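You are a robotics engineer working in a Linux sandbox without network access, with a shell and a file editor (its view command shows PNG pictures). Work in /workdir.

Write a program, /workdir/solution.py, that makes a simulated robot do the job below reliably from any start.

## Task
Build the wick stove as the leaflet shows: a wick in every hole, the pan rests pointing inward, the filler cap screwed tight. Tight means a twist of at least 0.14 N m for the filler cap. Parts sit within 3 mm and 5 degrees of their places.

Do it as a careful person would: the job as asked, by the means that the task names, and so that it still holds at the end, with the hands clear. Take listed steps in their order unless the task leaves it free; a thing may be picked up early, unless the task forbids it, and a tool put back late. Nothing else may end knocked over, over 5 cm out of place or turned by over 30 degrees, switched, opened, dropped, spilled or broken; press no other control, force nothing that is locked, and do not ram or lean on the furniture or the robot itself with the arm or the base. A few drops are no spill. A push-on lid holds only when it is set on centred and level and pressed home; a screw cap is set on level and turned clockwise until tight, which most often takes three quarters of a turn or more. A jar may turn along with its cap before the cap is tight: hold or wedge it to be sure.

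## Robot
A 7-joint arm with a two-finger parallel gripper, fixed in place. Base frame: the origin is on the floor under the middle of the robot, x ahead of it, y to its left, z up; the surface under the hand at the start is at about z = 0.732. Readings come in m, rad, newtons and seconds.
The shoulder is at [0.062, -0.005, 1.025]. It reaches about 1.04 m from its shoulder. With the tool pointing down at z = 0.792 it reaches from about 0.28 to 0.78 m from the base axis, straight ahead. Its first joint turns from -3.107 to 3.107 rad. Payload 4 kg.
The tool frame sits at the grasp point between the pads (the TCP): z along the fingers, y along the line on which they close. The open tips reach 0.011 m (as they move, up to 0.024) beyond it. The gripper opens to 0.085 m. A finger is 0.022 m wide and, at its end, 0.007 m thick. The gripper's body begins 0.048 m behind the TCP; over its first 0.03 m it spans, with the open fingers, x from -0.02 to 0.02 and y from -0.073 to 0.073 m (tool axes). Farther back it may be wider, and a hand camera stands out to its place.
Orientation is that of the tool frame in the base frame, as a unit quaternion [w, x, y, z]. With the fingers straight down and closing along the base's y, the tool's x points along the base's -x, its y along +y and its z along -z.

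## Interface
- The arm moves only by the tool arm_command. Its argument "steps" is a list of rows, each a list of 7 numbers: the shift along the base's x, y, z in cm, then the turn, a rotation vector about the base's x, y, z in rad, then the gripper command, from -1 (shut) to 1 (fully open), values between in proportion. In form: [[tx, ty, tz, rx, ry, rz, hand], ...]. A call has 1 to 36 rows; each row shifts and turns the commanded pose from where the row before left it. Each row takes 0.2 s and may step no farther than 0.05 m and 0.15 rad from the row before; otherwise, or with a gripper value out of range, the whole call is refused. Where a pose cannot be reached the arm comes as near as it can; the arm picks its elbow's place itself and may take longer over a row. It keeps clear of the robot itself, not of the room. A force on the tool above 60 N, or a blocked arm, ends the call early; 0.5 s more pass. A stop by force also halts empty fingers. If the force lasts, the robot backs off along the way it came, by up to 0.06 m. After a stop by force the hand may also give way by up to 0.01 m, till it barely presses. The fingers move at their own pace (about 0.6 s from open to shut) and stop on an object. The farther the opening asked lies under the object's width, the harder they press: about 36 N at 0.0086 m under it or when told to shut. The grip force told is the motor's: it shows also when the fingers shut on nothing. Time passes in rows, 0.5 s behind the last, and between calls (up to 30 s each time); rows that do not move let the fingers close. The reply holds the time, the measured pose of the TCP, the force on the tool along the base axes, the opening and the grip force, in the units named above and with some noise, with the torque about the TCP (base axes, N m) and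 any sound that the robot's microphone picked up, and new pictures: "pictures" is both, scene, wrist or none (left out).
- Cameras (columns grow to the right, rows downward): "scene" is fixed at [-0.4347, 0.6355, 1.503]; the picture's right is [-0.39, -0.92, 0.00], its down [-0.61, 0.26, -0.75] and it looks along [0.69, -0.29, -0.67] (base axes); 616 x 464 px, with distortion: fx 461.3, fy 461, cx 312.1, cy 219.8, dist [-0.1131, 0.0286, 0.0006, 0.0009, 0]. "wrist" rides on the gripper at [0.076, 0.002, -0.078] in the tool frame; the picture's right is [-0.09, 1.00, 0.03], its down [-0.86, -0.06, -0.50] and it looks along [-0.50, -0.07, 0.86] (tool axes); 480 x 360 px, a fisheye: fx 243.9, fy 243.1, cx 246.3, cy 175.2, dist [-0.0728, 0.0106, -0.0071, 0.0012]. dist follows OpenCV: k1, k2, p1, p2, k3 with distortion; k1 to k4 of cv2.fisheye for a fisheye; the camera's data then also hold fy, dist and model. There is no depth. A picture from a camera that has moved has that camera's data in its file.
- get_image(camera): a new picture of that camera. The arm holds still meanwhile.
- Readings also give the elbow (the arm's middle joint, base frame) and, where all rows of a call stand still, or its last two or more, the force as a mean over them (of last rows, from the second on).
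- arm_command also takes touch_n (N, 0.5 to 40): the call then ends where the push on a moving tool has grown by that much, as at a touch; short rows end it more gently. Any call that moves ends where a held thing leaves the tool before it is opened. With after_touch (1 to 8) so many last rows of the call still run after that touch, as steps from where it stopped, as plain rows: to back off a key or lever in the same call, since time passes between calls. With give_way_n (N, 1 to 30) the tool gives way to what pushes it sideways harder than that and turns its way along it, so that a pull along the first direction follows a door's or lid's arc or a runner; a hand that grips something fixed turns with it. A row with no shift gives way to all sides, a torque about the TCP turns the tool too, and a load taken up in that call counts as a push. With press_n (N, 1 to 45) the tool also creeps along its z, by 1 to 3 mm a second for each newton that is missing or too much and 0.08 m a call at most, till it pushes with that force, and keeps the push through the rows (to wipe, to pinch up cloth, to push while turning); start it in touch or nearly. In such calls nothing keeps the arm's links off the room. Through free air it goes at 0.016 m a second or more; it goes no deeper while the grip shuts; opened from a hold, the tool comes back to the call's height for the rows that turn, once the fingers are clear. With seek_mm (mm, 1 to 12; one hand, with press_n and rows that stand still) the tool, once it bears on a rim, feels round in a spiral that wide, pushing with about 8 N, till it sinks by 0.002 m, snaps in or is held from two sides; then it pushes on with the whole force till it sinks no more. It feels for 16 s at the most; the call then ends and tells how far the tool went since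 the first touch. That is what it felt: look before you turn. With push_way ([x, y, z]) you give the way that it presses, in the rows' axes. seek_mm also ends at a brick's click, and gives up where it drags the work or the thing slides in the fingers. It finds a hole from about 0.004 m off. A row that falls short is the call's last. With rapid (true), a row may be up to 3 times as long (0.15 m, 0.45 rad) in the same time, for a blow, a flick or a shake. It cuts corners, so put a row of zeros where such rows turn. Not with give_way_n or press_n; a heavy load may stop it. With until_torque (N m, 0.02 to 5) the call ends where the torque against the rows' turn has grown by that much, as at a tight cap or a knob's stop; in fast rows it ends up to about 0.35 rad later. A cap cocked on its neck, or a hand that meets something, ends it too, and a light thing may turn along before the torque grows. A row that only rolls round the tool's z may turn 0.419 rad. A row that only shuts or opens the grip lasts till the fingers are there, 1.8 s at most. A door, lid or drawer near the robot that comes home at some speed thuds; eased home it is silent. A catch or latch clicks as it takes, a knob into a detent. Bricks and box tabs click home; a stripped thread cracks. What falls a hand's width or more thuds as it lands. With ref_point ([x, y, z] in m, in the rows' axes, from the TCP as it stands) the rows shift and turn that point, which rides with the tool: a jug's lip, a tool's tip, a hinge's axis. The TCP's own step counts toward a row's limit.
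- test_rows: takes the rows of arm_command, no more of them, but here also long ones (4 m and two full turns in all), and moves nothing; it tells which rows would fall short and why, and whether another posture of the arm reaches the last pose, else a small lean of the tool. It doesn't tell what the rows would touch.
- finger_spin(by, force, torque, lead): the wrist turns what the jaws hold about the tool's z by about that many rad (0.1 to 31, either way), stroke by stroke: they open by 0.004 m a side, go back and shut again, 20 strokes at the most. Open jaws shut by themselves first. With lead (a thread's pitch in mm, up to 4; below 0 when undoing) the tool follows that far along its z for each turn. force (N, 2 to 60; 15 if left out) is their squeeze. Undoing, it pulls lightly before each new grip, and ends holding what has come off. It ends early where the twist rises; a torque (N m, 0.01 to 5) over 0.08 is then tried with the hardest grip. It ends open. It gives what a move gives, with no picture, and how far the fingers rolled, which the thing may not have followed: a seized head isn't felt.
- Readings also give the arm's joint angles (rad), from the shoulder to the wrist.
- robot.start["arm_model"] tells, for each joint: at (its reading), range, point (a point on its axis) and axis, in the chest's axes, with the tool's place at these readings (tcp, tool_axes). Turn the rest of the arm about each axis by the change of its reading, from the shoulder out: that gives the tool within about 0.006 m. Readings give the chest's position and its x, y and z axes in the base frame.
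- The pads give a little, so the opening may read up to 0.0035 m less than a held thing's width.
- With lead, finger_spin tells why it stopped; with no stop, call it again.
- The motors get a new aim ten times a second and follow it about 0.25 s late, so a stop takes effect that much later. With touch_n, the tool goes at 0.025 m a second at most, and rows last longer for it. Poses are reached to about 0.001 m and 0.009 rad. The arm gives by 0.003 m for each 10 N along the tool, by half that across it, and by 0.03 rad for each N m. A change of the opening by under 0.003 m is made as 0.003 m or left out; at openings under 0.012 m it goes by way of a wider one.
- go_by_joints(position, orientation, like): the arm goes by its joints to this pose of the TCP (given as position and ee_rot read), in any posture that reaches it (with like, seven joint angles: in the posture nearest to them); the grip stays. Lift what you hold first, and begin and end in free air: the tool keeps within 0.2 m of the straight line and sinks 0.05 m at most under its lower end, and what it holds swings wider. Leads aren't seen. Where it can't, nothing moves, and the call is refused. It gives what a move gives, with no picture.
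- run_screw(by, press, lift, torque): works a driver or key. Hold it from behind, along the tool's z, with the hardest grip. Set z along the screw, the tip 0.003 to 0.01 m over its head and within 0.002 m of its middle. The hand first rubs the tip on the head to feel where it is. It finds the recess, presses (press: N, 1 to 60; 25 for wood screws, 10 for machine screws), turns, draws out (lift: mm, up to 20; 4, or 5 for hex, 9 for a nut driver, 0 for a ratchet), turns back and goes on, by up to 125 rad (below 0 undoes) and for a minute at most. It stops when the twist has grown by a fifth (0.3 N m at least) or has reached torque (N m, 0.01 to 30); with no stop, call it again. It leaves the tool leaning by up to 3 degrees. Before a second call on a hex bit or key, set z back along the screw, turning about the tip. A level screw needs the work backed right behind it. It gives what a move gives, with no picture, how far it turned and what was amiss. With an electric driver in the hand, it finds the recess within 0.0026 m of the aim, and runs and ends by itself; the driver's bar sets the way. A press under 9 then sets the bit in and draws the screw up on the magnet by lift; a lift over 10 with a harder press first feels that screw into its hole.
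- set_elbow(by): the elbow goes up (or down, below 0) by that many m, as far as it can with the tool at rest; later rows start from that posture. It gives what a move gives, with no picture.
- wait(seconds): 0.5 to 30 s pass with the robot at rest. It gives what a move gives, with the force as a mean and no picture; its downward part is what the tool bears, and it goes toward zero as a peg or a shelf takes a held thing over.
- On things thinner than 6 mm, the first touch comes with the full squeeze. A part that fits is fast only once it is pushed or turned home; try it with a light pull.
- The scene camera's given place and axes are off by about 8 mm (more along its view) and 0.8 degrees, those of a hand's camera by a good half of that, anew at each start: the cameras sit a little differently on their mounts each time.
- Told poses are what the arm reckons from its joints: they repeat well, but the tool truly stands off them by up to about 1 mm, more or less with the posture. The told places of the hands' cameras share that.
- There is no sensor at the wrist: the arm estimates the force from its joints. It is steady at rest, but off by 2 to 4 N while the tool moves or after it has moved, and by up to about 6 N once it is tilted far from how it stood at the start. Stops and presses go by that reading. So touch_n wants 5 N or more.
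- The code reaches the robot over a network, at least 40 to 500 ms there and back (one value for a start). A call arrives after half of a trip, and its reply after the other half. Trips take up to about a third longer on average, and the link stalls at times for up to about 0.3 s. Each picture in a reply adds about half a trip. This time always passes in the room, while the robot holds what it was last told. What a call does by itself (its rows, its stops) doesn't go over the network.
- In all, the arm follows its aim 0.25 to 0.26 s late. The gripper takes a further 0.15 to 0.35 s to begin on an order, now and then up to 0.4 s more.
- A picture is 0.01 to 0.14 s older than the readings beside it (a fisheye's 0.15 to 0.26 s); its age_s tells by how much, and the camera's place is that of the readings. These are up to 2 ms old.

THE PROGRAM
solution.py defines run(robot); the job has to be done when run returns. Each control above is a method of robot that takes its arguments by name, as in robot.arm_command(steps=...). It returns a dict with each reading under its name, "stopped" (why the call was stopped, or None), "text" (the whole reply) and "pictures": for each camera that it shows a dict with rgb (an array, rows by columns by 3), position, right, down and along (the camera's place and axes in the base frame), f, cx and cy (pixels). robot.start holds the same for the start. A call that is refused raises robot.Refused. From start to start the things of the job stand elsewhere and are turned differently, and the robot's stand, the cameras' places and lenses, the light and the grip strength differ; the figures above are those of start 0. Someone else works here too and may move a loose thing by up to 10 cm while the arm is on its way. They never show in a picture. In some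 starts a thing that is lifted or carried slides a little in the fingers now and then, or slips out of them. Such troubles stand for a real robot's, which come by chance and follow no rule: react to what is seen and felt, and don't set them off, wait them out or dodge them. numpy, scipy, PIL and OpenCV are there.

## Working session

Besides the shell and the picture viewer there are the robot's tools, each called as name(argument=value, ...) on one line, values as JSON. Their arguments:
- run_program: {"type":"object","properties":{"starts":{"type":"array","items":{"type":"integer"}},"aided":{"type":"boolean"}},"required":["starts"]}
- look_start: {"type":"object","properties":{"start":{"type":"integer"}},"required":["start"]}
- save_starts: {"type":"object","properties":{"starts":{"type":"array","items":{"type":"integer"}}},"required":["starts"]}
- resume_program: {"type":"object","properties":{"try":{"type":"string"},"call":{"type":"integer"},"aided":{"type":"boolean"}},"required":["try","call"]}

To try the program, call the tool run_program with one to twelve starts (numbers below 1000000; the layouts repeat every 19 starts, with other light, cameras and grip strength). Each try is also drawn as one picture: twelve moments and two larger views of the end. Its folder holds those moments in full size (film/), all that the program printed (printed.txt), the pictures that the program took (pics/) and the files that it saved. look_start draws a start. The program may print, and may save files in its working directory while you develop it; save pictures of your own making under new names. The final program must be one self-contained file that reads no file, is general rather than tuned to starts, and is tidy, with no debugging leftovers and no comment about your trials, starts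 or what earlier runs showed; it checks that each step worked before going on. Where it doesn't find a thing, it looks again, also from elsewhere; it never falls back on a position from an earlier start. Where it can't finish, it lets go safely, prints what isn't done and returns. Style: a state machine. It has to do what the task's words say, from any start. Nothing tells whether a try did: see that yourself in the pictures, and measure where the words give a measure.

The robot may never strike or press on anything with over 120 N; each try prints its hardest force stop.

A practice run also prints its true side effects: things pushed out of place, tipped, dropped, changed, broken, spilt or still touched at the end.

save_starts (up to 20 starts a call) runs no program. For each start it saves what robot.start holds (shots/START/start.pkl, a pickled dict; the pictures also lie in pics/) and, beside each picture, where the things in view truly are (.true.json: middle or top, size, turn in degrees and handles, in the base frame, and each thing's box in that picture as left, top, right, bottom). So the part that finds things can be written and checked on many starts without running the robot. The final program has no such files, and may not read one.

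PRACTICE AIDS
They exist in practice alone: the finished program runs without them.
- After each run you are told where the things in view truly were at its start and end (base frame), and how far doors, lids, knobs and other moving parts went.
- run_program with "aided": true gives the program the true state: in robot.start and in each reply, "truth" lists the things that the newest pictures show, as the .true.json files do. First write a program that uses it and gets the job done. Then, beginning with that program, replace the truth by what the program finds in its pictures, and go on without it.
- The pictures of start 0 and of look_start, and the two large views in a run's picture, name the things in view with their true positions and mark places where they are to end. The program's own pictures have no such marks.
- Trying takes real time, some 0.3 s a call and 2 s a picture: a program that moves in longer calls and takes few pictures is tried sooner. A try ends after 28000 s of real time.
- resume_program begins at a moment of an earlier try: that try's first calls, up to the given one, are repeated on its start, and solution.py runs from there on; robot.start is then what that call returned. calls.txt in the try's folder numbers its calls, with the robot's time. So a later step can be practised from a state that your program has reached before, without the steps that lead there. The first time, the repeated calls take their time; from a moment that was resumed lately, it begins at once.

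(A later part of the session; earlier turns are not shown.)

View /tmp/n.png

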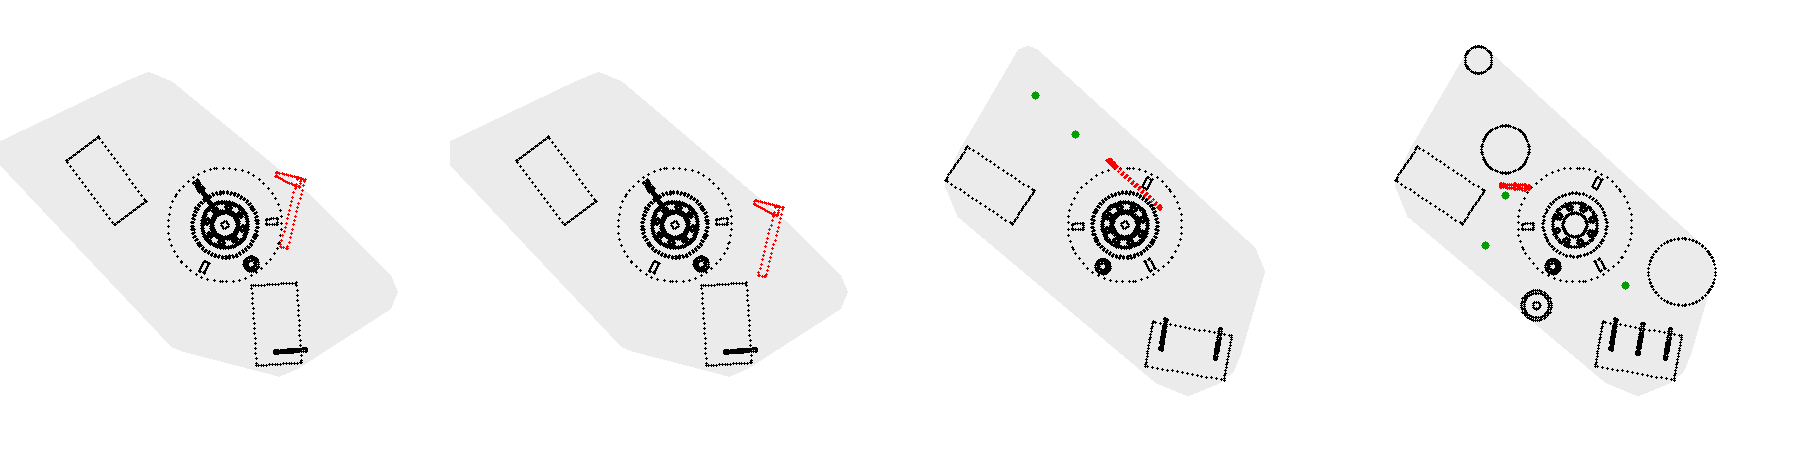

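```bash
cd /workdir; ls; wc -l src/*; cat build.sh; cat src/a_head.py src/b_shot.py
```

```text
build.sh
dev
pics
runs
shots
solution.py
src
start0
  157 src/a_head.py
  204 src/b_shot.py
  255 src/c_shape.py
  227 src/d_find.py
  137 src/e_arm.py
  324 src/f_plan.py
  588 src/g_job.py
   61 src/y_debug.py
 1953 total
#!/bin/bash
# ./build.sh [scenario]  -> dev build;  ./build.sh final -> tidy build
cd /workdir
python3 - "$1" <<'P'
import glob,sys,re
mode=sys.argv[1]
src='\n\n'.join(open(f).read().strip('\n')+'\n' for f in sorted(glob.glob('src/[a-g]_*.py')))
if mode=='final': src=re.sub(r'(?m)^ *note\(.*\n','',src)
else: src+=open('src/y_debug.py').read()+(open(f'dev/scen_{mode}.py').read() if mode else '')
open('solution.py','w').write(src)
P
python3 -m pyflakes solution.py 2>/dev/null; python3 -c "import solution"
"""Builds the wick stove in the leaflet's order.

Filler cap, eight wicks, wide sleeve, narrow sleeve, flame spreader, wind shield, three pan rests.
Lengths are in m and angles in rad. The heights of the parts count from the surface they stand on.
"""
from collections import Counter
from contextlib import contextmanager
from dataclasses import dataclass, replace
from enum import Enum, auto
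from functools import cache, cached_property, partial
from itertools import chain, product

import cv2
import numpy as np
from scipy.optimize import least_squares, linear_sum_assignment
from scipy.spatial import ConvexHull
from scipy.spatial.transform import Rotation

DEG = np.pi / 180
UP = np.array([0.0, 0.0, 1.0])

# The robot
BENCH_GUESS = 0.731
REACH = 0.712            # farthest wrist from the shoulder that leaves the elbow bent
FOLD = 0.228             # nearest wrist to the shoulder
WRIST = 0.310            # from the wrist back to the TCP
FULL_GAP = 0.085
LIFT = 0.036             # straight up, to get a part out of its rack

# The tank: round steps as (radius, top), and its fittings
BODY, SEAT, PLATE, BOSS = (0.114, 0.050), (0.064, 0.062), (0.0455, 0.070), (0.025, 0.080)
HOLE_RING, HOLE_RADIUS = 0.036, 0.0042
FITTING_RING = 0.0942    # the neck lies on the tank's x axis, the sockets between
NECK_TOP, SOCKET_TOP = 0.066, 0.078
SOCKET_ANGLES = np.array([60, 180, 300]) * DEG
LEAD = 0.0027            # of the neck's thread
CAP_DOWN = 0.0535        # the height of the cap's rim when it is screwed home
CAP_TWIST = 0.22         # N m


class Trouble(Exception):
    """A step did not work out."""


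# ---------------------------------------------------------------- geometry

def wrap(angle):
    return (angle + np.pi) % (2 * np.pi) - np.pi


def heading(angle):
    """Level unit vectors for the given angles."""
    angle = np.asarray(angle, float)
    return np.stack([np.cos(angle), np.sin(angle), np.zeros_like(angle)], -1)


def bearing(vector):
    return np.arctan2(vector[..., 1], vector[..., 0])


def level_distance(a, b):
    return np.linalg.norm((np.asarray(a) - b)[..., :2], axis=-1)


def at_height(point, z):
    return np.array([point[0], point[1], z])


def turn(rotation_vector):
    return Rotation.from_rotvec(rotation_vector).as_matrix()


def turn_vector(matrix):
    return Rotation.from_matrix(matrix).as_rotvec()


def pointing_down(yaw, pitch=0.0, roll=0.0):
    """Tool axes with the camera looking toward yaw; pitch swings the fingertips that way too."""
    return turn(UP * yaw) @ turn([0, -pitch, 0]) @ turn([roll, 0, 0]) @ np.diag([-1.0, 1.0, -1.0])


def yaw_of(axes):
    """The turn about the vertical that is left when the tool's lean is taken out."""
    q = Rotation.from_matrix(axes @ np.diag([-1.0, 1.0, -1.0])).as_quat()
    return wrap(2 * np.arctan2(q[2], q[3]))


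class Pose:
    """A place and three axes (the columns of R)."""

    def __init__(self, p, R=None):
        self.p = np.array(p, float)
        self.R = np.eye(3) if R is None else np.array(R, float)

    def __matmul__(self, other):
        return Pose(self.p + self.R @ other.p, self.R @ other.R)

    def inverse(self):
        return Pose(-self.R.T @ self.p, self.R.T)

    def apply(self, points):
        return np.asarray(points) @ self.R.T + self.p

    def local(self, points):
        return (np.asarray(points) - self.p) @ self.R

    def shifted(self, by):
        return Pose(self.p + by, self.R)

    def raised_to(self, z):
        return Pose(at_height(self.p, z), self.R)

    def near(self, other, distance, angle):
        return np.linalg.norm(other.p - self.p) < distance and np.linalg.norm(turn_vector(other.R @ self.R.T)) < angle

    @property
    def yaw(self):
        return bearing(self.R[:, 0])

    @property
    def tilt(self):
        return np.arccos(np.clip(self.R[2, 2], -1, 1))

    @property
    def stands(self):
        return self.tilt < 15 * DEG


def upright(p, yaw=0.0):
    return Pose(p, turn(UP * yaw))


def tool_pose(reply):
    w, x, y, z = reply["ee_rot"]
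    return Pose(reply["position"], Rotation.from_quat([x, y, z, w]).as_matrix())


def tip_reach(gap):
    """How far the fingertips stand beyond the TCP at this opening."""
    return np.interp(gap, [0, 0.022, 0.05, 0.068, 0.085], [0.024, 0.0235, 0.0205, 0.0167, 0.011])


def hand_boxes(gap):
    """The hand as boxes in the tool frame: rows of (x0, x1, y0, y1, z0, z1)."""
    tip, half = tip_reach(gap), gap / 2
    flare = min(half + 0.034, 0.075)
    finger = [(-0.011, 0.011, half, half + 0.007, tip - 0.038, tip),
              (-0.008, 0.008, half, half + 0.012, tip - 0.038, tip - 0.008),
              (-0.018, 0.018, half * 0.8, half + 0.015, tip - 0.05, tip - 0.035),
              (-0.015, 0.015, half * 0.6, flare, tip - 0.06, tip - 0.04),
              (-0.018, 0.018, half * 0.3, (flare + 0.075) / 2, -0.06, tip - 0.055)]
    other = [(x0, x1, -y1, -y0, z0, z1) for x0, x1, y0, y1, z0, z1 in finger]
    body = [(-0.02, 0.02, -0.075, 0.075, -0.10, -0.048), (-0.045, 0.045, -0.045, 0.045, -0.26, -0.078)]
    camera = [(0.045, 0.108, -0.028, 0.028, -0.14, -0.062)]
    return np.array(finger + other + body + camera)


# ---------------------------------------------------------------- pictures

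def sample(image, uv):
    """The image's values at the pixels uv, of any shape; zero outside."""
    flat = np.asarray(uv, np.float32).reshape(-1, 2)
    padded = np.zeros(((len(flat) // 1024 + 1) * 1024, 2), np.float32)
    padded[:len(flat)] = flat
    values = cv2.remap(image, padded.reshape(-1, 1024, 2), None, cv2.INTER_LINEAR)
    return values.reshape((len(padded),) + image.shape[2:])[:len(flat)].reshape(uv.shape[:-1] + image.shape[2:])


def blur(image, sigma):
    return cv2.GaussianBlur(image, (0, 0), sigma)


def edge_tensor(rgb):
    """Per pixel: the colour gradient's tensor (xx, xy, yy), scaled by the strongest edge nearby."""
    smooth = np.sqrt(blur(rgb, 0.7) + 8)
    gx, gy = cv2.Sobel(smooth, -1, 1, 0) / 8, cv2.Sobel(smooth, -1, 0, 1) / 8
    tensor = np.dstack([(gx * gx).sum(2), (gx * gy).sum(2), (gy * gy).sum(2)])
    strongest = blur(cv2.dilate(np.sqrt(tensor[..., 0] + tensor[..., 2]), np.ones((5, 5), np.uint8)), 1.5)
    return tensor / ((strongest + 0.3) ** 2)[..., None]


class Shot:
    """A picture with its camera, and the pose of the hand that carried the camera."""

    def __init__(self, picture, tool=None, gap=None, white=(1, 1, 1)):
        self.rgb = (picture["rgb"] / np.asarray(white)).astype(np.float32)
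        self.grey = self.rgb.mean(2)
        u, _, vt = np.linalg.svd(np.array([picture["right"], picture["down"], picture["along"]]).T)
        self.told = self.camera = Pose(picture["position"], u @ vt)
        self.focal = np.array([picture["f"], picture.get("fy", picture["f"])])
        self.centre = np.array([picture["cx"], picture["cy"]])
        self.dist = np.array(picture.get("dist", np.zeros(5)), float)
        self.fisheye = picture.get("model") == "fisheye"
        self.tool, self.gap, self.maps = tool, gap, {}

    def correct(self, mount):
        """Moves the camera from its told place by the measured error of its mount."""
        self.camera = self.told @ Pose(mount[:3], turn(mount[3:]))
        return self

    def project(self, points):
        q = self.camera.local(points)
        r = np.hypot(q[..., 0], q[..., 1]) + 1e-9
        if self.fisheye:
            angle = np.minimum(np.arctan2(r, q[..., 2]), 1.5)
            bent = angle * np.polyval(np.r_[self.dist[3::-1], 1], angle * angle)
            return q[..., :2] * (bent / r)[..., None] * self.focal + self.centre
        depth = np.maximum(q[..., 2], r / 1.2)
        x, y = q[..., 0] / depth, q[..., 1] / depth
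        k1, k2, p1, p2, k3 = self.dist
        r2 = x * x + y * y
        gain = 1 + r2 * (k1 + r2 * (k2 + r2 * k3))
        xy = np.stack([x * gain + 2 * p1 * x * y + p2 * (r2 + 2 * x * x),
                       y * gain + p1 * (r2 + 2 * y * y) + 2 * p2 * x * y], -1)
        return xy * self.focal + self.centre

    @cached_property
    def clear(self):
        """1 where the picture shows the room, 0 on the hand and outside the lens."""
        mask = np.ones(self.grey.shape, np.uint8)
        if self.fisheye:
            lit = cv2.convexHull(np.argwhere(blur(self.grey, 1.5) > 35)[:, ::-1].astype(np.int32))
            mask = cv2.erode(cv2.fillConvexPoly(mask * 0, lit, 1), np.ones((7, 7), np.uint8))
        mask[:2] = mask[-2:] = mask[:, :2] = mask[:, -2:] = 0
        if self.tool is not None:
            for x0, x1, y0, y1, z0, z1 in hand_boxes(self.gap)[:-2]:
                corners = np.stack(np.meshgrid([x0, x1], np.linspace(y0, y1, 4), [z0, z1]), -1).reshape(-1, 3)
                outline = cv2.convexHull(self.project(self.tool.apply(corners)).round().astype(np.int32))
                cv2.fillConvexPoly(mask, outline, 0)
        return cv2.erode(mask, np.ones((3, 3), np.uint8)).astype(np.float32)

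    @cached_property
    def grey_level(self):
        return np.median(self.grey[self.clear > 0])

    @cached_property
    def edges(self):
        return edge_tensor(self.rgb) * self.clear[..., None]

    def map(self, test):
        """The picture as a colour test rates it."""
        if test not in self.maps:
            self.maps[test] = blur(test(blur(self.rgb, 0.7) / self.grey_level), 1.0) * self.clear
        return self.maps[test]

    def shows(self, points):
        return sample(self.clear, self.project(points)) > 0.99

    def colours(self, points):
        """The colours at these places, and whether they are in view."""
        uv = self.project(points)
        return sample(self.rgb, uv), sample(self.clear, uv) > 0.99


def level_grid(centre, half, step):
    """A square of points on the level through centre; columns run along x, rows along y."""
    line = np.arange(-round(half / step), round(half / step) + 1) * step
    x, y = np.meshgrid(line, line)
    return np.stack([x, y, np.zeros_like(x)], -1) + centre


def disc_kernel(inner, outer, step):
    """A filter that takes the mean over a ring."""
    r = np.linalg.norm(level_grid(np.zeros(3), outer + step, step), axis=-1)
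    weight = np.clip((outer - r) / step + 0.5, 0, 1) * (np.clip((r - inner) / step + 0.5, 0, 1) if inner else 1)
    return (weight / weight.sum()).astype(np.float32)


def ring_mean(image, inner, outer, step):
    return cv2.filter2D(image.astype(np.float32), -1, disc_kernel(inner, outer, step), borderType=cv2.BORDER_CONSTANT)


def greenness(rgb):
    red, green, blue = np.moveaxis(rgb, -1, 0)
    return np.clip((green - np.maximum(red, 0.9 * blue)) / (green + 10) * 8 - 0.4, 0, 1)


# ---------------------------------------------------------------- the tank

def spot_tank(shot, centre, half):
    """Finds the green ring around the burner near centre, which lies on the tank's top."""
    step = 0.003
    grid = level_grid(centre, half + BODY[0], step)
    rgb, seen = shot.colours(grid)
    green = greenness(rgb) * seen
    score = ring_mean(green, SEAT[0] + 0.004, BODY[0] - 0.003, step) - ring_mean(green, 0, SEAT[0] - 0.008, step)
    score -= 0.5 * ring_mean(green, BODY[0] + 0.005, BODY[0] + 0.03, step)
    best = np.unravel_index(score.argmax(), score.shape)
    return grid[best] if score[best] > 0.25 else None


def hole_places(tank):
    return tank.apply(HOLE_RING * heading(np.arange(8) * 45 * DEG) + UP * PLATE[1])


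def hole_centre(shot, guess):
    """The middle of the dark round hole near guess, on guess's level; None if there is no whole one."""
    step = 0.0003
    for _ in range(3):
        grid = level_grid(guess, 0.008, step)
        rgb, seen = shot.colours(grid)
        grey, r = rgb.mean(-1), level_distance(grid, guess)
        dark, light = np.percentile(grey[r < 0.004], 20), np.median(grey[(r > 0.0055) & (r < 0.007)])
        if not seen[r < 0.007].all() or dark > 0.6 * light:
            return None
        weight = np.clip((0.65 - (grey - dark) / (light - dark)) / 0.4, 0, 1) * (r < 0.0062)
        guess = (grid * weight[..., None]).sum((0, 1)) / weight.sum()
    spread = np.cov((grid - guess)[..., :2].reshape(-1, 2).T, aweights=weight.ravel())
    small, large = 2 * np.sqrt(np.linalg.eigvalsh(spread))
    return guess if 0.0033 < small and large < 0.005 and large < 1.13 * small else None


def hole_sightings(shot, tank):
    """Pairs of hole number and pixel for the open holes that the picture shows."""
    centres = [hole_centre(shot, place) for place in hole_places(tank)]
    return [(i, shot.project(c)) for i, c in enumerate(centres) if c is not None]


def match_holes(shot, tank, half):
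    """Shifts and turns tank, by less than half the holes' spacing, until its holes lie on those in the picture."""
    step = 0.0007
    grid = level_grid(tank.p + UP * PLATE[1], half + HOLE_RING + 0.012, step)
    rgb, seen = shot.colours(grid)
    light = np.log(rgb.mean(-1) + 10)
    dark = (ring_mean(light, 0.0055, 0.008, step) - ring_mean(light, 0, 0.003, step)) * seen
    dark = blur(np.clip(dark, 0, 1).astype(np.float32), 0.0008 / step)
    shifts = level_grid(np.zeros(3), half, step).reshape(-1, 1, 1, 3)
    turns = np.arange(-22, 23, 1.0) * DEG
    spots = shifts + HOLE_RING * heading(tank.yaw + turns[:, None] + np.arange(8) * 45 * DEG)
    score = sample(dark, spots[..., :2] / step + len(grid) // 2).mean(-1)
    i, j = np.unravel_index(score.argmax(), score.shape)
    return upright(tank.p + shifts[i, 0, 0], tank.yaw + turns[j]) if score[i, j] > 0.2 else None


def fit_mount(sightings, tank, mount):
    """Fits the error of the camera's mount and the tank's pose to holes seen from several sides."""
    def misses(x):
        holes = hole_places(upright(x[6:9], x[9]))
        rows = [shot.correct(x[:6]).project(holes[[i for i, _ in seen]]) - [uv for _, uv in seen]
                for shot, seen in sightings]
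        return np.r_[np.concatenate(rows).ravel(), x[:3] / 0.01, x[3:6] / 0.02]
    fit = least_squares(misses, np.r_[mount, tank.p, tank.yaw], x_scale=0.01, loss="soft_l1", f_scale=0.5)
    return fit.x[:6], upright(fit.x[6:9], fit.x[9]), np.abs(misses(fit.x)).mean()


def face_neck(shots, tank, step):
    """Turns tank by whole steps until its sockets and its neck lie where the pictures show them."""
    def score(pose):
        neck = pose.apply(FITTING_RING * heading(0.0) + UP * NECK_TOP + level_grid(np.zeros(3), 0.006, 0.003))
        along = FITTING_RING + np.linspace(-0.008, 0.008, 7)[:, None, None]
        sockets = pose.apply(along * heading(SOCKET_ANGLES) + UP * SOCKET_TOP)
        votes = []
        for shot in shots:
            rgb, seen = shot.colours(sockets)
            votes += list((1 - greenness(rgb))[seen] * (rgb.mean(-1)[seen] < 80))
            rgb, seen = shot.colours(neck)
            votes += list(1 - greenness(rgb)[seen][::3])
        return np.mean(votes)
    return max((upright(tank.p, tank.yaw + angle) for angle in np.arange(0, 2 * np.pi, step)), key=score)
```

```bash
cd /workdir; cat src/c_shape.py
```

```text
# ---------------------------------------------------------------- shapes

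def strokes(a, b, spacing=0.004):
    """Points along the line from a to b, each with the line's direction."""
    a, b = np.asarray(a, float), np.asarray(b, float)
    length = np.linalg.norm(b - a)
    count = int(np.clip(length / spacing, 2, 16))
    points = a + (b - a) * ((np.arange(count) + 0.5) / count)[:, None]
    return np.hstack([points, np.tile((b - a) / length, (count, 1))])


class Ring:
    """An upright tube, a cylinder where it has no inner radius, or a mere circle where it has no height."""

    def __init__(self, outer, bottom, top, inner=0.0, at=(0, 0, 0), rims=None):
        self.outer, self.bottom, self.top, self.inner, self.at = outer, bottom, top, inner, np.array(at)
        self.rims = rims or {(r, z) for r in (outer, inner) for z in (bottom, top) if r}

    def distance(self, points):
        r = np.hypot(points[..., 0] - self.at[0], points[..., 1] - self.at[1])
        across = np.maximum(r - self.outer, self.inner - r) if self.inner else r - self.outer
        along = np.maximum(points[..., 2] - self.top, self.bottom - points[..., 2])
        return np.where((across > 0) & (along > 0), np.hypot(across, along), np.maximum(across, along))

    def edges(self, eye):
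        rows = []
        for radius, z in self.rims:
            angles = np.linspace(0, 2 * np.pi, int(np.clip(radius / 0.0007, 12, 56)), endpoint=False)
            rows.append(np.hstack([self.at + radius * heading(angles) + UP * z, heading(angles + np.pi / 2)]))
        away = level_distance(eye, self.at)
        if self.top - self.bottom > 0.005 and away > 1.3 * self.outer + 0.1 * abs(eye[2] - self.top):
            for side in (-1, 1):
                flank = self.at + self.outer * heading(bearing(eye - self.at) + side * np.arccos(self.outer / away))
                rows.append(strokes(flank + UP * self.bottom, flank + UP * self.top))
        return np.vstack(rows)


class Tube(Ring):
    """A thin wall with a rolled bead at either end."""

    def __init__(self, radius, height, bead):
        super().__init__(radius + 0.0002, bead, height - bead, radius - 0.002)
        self.radius, self.bead, self.rims = radius, bead, [(radius, self.bottom), (radius, self.top)]

    def edges(self, eye):
        rows = super().edges(eye)
        rims, flanks = rows[rows[:, 5] == 0], rows[rows[:, 5] != 0]
        aside = np.cross(rims[:, 3:], eye - rims[:, :3])
        aside = np.hstack([self.bead * aside / np.linalg.norm(aside, axis=1, keepdims=True), 0 * aside])
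        return np.vstack([rims + aside, rims - aside, flanks])


class Slab:
    """A dark, flat piece: convex corners (x, z), counterclockwise, and a thickness along y."""

    def __init__(self, corners, thickness, yaw=0.0):
        self.corners, self.half, self.axes = np.array(corners), thickness / 2, turn(UP * yaw)
        sides = np.roll(self.corners, -1, 0) - self.corners
        self.normals = sides[:, ::-1] * [1, -1] / np.linalg.norm(sides, axis=1, keepdims=True)
        self.offsets = (self.normals * self.corners).sum(1)

    def distance(self, points):
        points = points @ self.axes
        return np.maximum((points[..., ::2] @ self.normals.T - self.offsets).max(-1), np.abs(points[..., 1]) - self.half)

    def edges(self, eye):
        front, back = (np.insert(self.corners, 1, y, 1) @ self.axes.T for y in (-self.half, self.half))
        pairs = [*zip(front, np.roll(front, 1, 0)), *zip(back, np.roll(back, 1, 0)), *zip(front, back)]
        return np.vstack([strokes(a, b) for a, b in pairs])


class Thing:
    """Something on the bench: its kind and where it is."""

    def __init__(self, kind, pose):
        self.kind, self.pose = kind, pose

    def distance(self, points):
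        return self.kind.distance(self.pose.local(points))

    @property
    def middle(self):
        return self.pose.apply(UP * self.kind.height / 2)


class Kind:
    """A kind of thing: its pieces, its size, and tints: pairs of a colour test and spots that should pass it.

    Where it waits in a rack, foot is the height of its lower end, and sunk is how deep it stands in the rack.
    Turned over about the height of its waist, it looks much the same.
    """

    def __init__(self, name, pieces, radius, height, tints=(), foot=0.0, sunk=0.0, waist=None):
        self.name, self.pieces, self.radius, self.height = name, pieces, radius, height
        self.tints, self.foot, self.sunk = tints, foot, sunk
        self.size = np.hypot(radius, height / 2)
        self.flip = Pose(UP * (2 * waist if waist else height), turn([0, np.pi, 0]))

    def distance(self, points):
        return np.min([piece.distance(points) for piece in self.pieces], 0)

    @cached_property
    def points(self):
        """Points on its edges, in its own frame."""
        return np.unique(np.vstack([piece.edges(eye)[:, :3] for piece in self.pieces for eye in circle(1, 0, 3)]), axis=0)

    def outline(self, pose, eye):
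        """The edges that the thing itself does not hide from eye: points and directions, in its own frame."""
        eye = pose.local(eye)
        rows = [piece.edges(eye) for piece in self.pieces]
        dark = np.concatenate([np.full(len(r), isinstance(piece, Slab)) for r, piece in zip(rows, self.pieces)])
        rows = np.vstack(rows)
        shown = np.ones(len(rows), bool)
        behind = sight_lines(rows[:, :3], eye, np.array([-0.001]))[:, 0]
        paths = sight_lines(rows[:, :3], eye)
        for piece in self.pieces:
            if isinstance(piece, Slab):
                shown &= ~dark | (piece.distance(behind) > -1e-5)
            if isinstance(piece, Slab) or piece.top > piece.bottom:
                shown[shown] = piece.distance(paths[shown]).min(1) > -2e-5
        return rows[shown, :3], rows[shown, 3:]


def sight_lines(points, eye, distances=np.arange(0.001, 0.16, 0.002)):
    rays = eye - points
    return points[:, None] + (rays / np.linalg.norm(rays, axis=1, keepdims=True))[:, None] * distances[:, None]


def in_sight(points, eye, things):
    """Which of the points no thing hides from eye."""
    paths, shown = sight_lines(points, eye), np.ones(len(points), bool)
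    for thing in things:
        near = shown & (np.linalg.norm(paths[:, ::8] - thing.middle, axis=-1).min(1) < thing.kind.size + 0.01)
        if near.any():
            shown[near] = thing.distance(paths[near]).min(1) > -0.0005
    return shown


def darkness(rgb):
    return np.clip((0.8 - rgb.mean(-1)) / 0.25, 0, 1) * (1 - greenness(100 * rgb))


def brassiness(rgb):
    return np.clip((0.72 - rgb[..., 2] / (rgb[..., :2].mean(-1) + 0.02)) / 0.2, 0, 1) * (rgb[..., 0] > 0.85 * rgb[..., 1])


def redness(rgb):
    return np.clip(((rgb[..., 0] - rgb[..., 1]) / (rgb[..., 0] + 0.05) - 0.15) / 0.2, 0, 1)


def paleness(rgb):
    return np.clip((rgb.min(-1) - 0.45) / 0.25, 0, 1) * np.clip((rgb.min(-1) / (rgb.max(-1) + 0.02) - 0.6) / 0.15, 0, 1)


def circle(radius, z, count=8):
    return radius * heading(np.arange(count) * 2 * np.pi / count) + UP * z


def box(x0, x1, z0, z1):
    return [(x0, z0), (x1, z0), (x1, z1), (x0, z1)]


TANK = Kind("tank", [
    Ring(0.114, 0, 0.0485, rims=[(0.114, 0.0485)]),
    Ring(0.0625, 0.050, 0.061, rims=[(0.0625, 0.061), (0.0645, 0.050)]),
    Ring(0.0435, 0.061, 0.070, rims=[(0.0435, 0.070), (0.046, 0.062)]),
    Ring(0.0228, 0.070, 0.080, rims=[(0.0228, 0.080), (0.0252, 0.071)]),
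    Ring(0.011, 0.050, NECK_TOP, at=FITTING_RING * heading(0.0), rims=[(0.011, NECK_TOP), (0.007, NECK_TOP)]),
    *(Ring(HOLE_RADIUS, PLATE[1], PLATE[1], at=place) for place in circle(HOLE_RING, 0)),
    *(Slab(box(FITTING_RING - 0.011, FITTING_RING + 0.011, 0.050, SOCKET_TOP), 0.011, a) for a in SOCKET_ANGLES)],
    0.114, 0.080)
TANK_RIM = Kind("tank", TANK.pieces[:1], 0.114, 0.050)
CAP = Kind("filler cap", [Ring(0.015, 0, 0.015, rims=[(0.0143, 0.016), (0.015, 0)])],
           0.015, 0.016, [(brassiness, circle(0.008, 0.014))])
WICK = Kind("wick", [Ring(0.004, 0.0505, 0.058), Ring(0.0058, 0.028, 0.0505), Ring(0.004, 0, 0.028)],
            0.0058, 0.058, [(brassiness, circle(0.004, 0.036, 6)), (paleness, circle(0.001, 0.057, 3))],
            foot=0.006, sunk=0.028, waist=0.039)
WIDE = Kind("wide sleeve", [Tube(0.0473, 0.085, 0.0007)], 0.048, 0.085)
NARROW = Kind("narrow sleeve", [Tube(0.0268, 0.090, 0.0007)], 0.028, 0.090)
SHIELD = Kind("wind shield", [Tube(0.0667, 0.095, 0.0008)], 0.0675, 0.095, [(redness, circle(0.066, 0.05, 16))])
SPREADER = Kind("flame spreader", [Ring(0.007, 0.011, 0.0245), Ring(0.030, 0.008, 0.011), Ring(0.025, 0, 0.008)],
                0.030, 0.025, [(darkness, circle(0.02, 0.011))], waist=0.0095)
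REST_SPOTS = np.array([(0, 0, z) for z in np.linspace(0.04, 0.135, 8)] + [(x, 0, 0.139) for x in np.linspace(0.01, 0.047, 6)])
REST = Kind("pan rest", [Slab(box(-0.0075, 0.0075, 0, 0.143), 0.005),
                         Slab([(0.0075, 0.125), (0.0505, 0.135), (0.0505, 0.143), (0, 0.143), (0, 0.125)], 0.005)],
            0.051, 0.143, [(darkness, REST_SPOTS)], foot=0.0057, sunk=0.0253)
BOTTLE = Kind("bottle", [Ring(0.012, 0.085, 0.109, rims=[(0.012, 0.109)]), Ring(0.0195, 0, 0.085, rims=[(0.0195, 0)])],
              0.02, 0.109, [(brassiness, circle(0.007, 0.109))])
RACKS = {WICK: Kind("wick block", [Slab(box(-0.08, 0.08, 0, 0.034), 0.08)], 0.09, 0.034),
         REST: Kind("slotted block", [Slab(box(-0.08, 0.08, 0, 0.031), 0.09)], 0.092, 0.031)}
TUBES = (WIDE, NARROW, SHIELD)


# ---------------------------------------------------------------- matching shapes to pictures

def mover(shifts, spins=np.eye(3)[None], pivot=np.zeros(3)):
    """A function that moves points in many ways: turned about pivot by each of spins, and shifted."""
    return lambda points: (points - pivot) @ spins.transpose(0, 2, 1) + (pivot + shifts).reshape(-1, 1, 3)


class Match:
    """Rates poses of a thing, close to a first guess, by how well its edges lie on those in the pictures."""

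    def __init__(self, kind, pose, shots, others=(), held=False, most=1000):
        self.kind, self.pose, self.views, share = kind, pose, [], 0.0
        self.bottom = (kind.sunk if pose.stands and not held else 0) - 0.001
        for shot in shots:
            if not shot.shows(pose.apply([circle(kind.radius, z) for z in (0, kind.height)])).any():
                continue
            points, along = kind.outline(pose, shot.camera.p)
            above = np.flatnonzero(points[:, 2] > self.bottom)
            chosen = above[np.linspace(0, len(above) - 1, min(len(above), most)).astype(int)]
            points, along = points[chosen], along[chosen]
            uv = shot.project(pose.apply(points))
            step = shot.project(pose.apply(points + 0.001 * along)) - uv
            length = np.linalg.norm(step, axis=-1)
            keep = shot.shows(pose.apply(points)) & in_sight(pose.apply(points), shot.camera.p, others)
            if keep.sum() >= 8:
                share += keep.mean()
                x, y = (step / length[:, None])[keep].T
                self.views.append((shot, points[keep], np.stack([y * y, -2 * x * y, x * x], -1), length[keep] / length.max()))
        self.weight = sum(weights.sum() for *_, weights in self.views)
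        self.trust = share / (share + 0.4)

    def rate(self, move):
        """Scores from 0 to 1, one for each way in which the guess is moved."""
        total = np.zeros(len(move(np.zeros((1, 3)))))
        for shot, points, across, weights in self.views:
            tensor = sample(shot.edges, shot.project(move(self.pose.apply(points))))
            strength = 2 * (tensor[..., :3] * across).sum(-1) - tensor[..., 0] - tensor[..., 2]
            total += np.sqrt(np.maximum(strength, 0)) @ weights
        return total / (self.weight + 1e-9)

    def best(self, freedom, pivot=None, rounds=8, count=120, caution=0.002):
        """The best pose and its score. Each row of freedom is a likely move: a shift and a rotation vector."""
        pivot = self.pose.apply(UP * self.kind.height) if pivot is None else pivot
        random = np.random.default_rng(0)
        mean, spread = np.zeros(len(freedom)), np.eye(len(freedom))
        for _ in range(rounds):
            tries = np.vstack([mean, random.multivariate_normal(mean, spread, count)])
            moves = tries @ freedom
            scores = self.rate(mover(moves[:, :3], turn(moves[:, 3:]), pivot))
            order = np.argsort(caution * (tries ** 2).sum(1) - scores)
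            mean, elite = tries[order[:3]].mean(0), tries[order[:count // 8]]
            spread = 0.8 * np.cov(elite.T) + 0.2 * spread
        move = moves[order[0]]
        R = turn(move[3:])
        return Pose(pivot + R @ (self.pose.p - pivot) + move[:3], R @ self.pose.R), scores[order[0]]


def freedom(level, height=0.0, lean=0.0, yaw=0.0):
    sizes = np.array([level, level, height, lean, lean, yaw])
    return np.diag(sizes)[sizes > 0]
```

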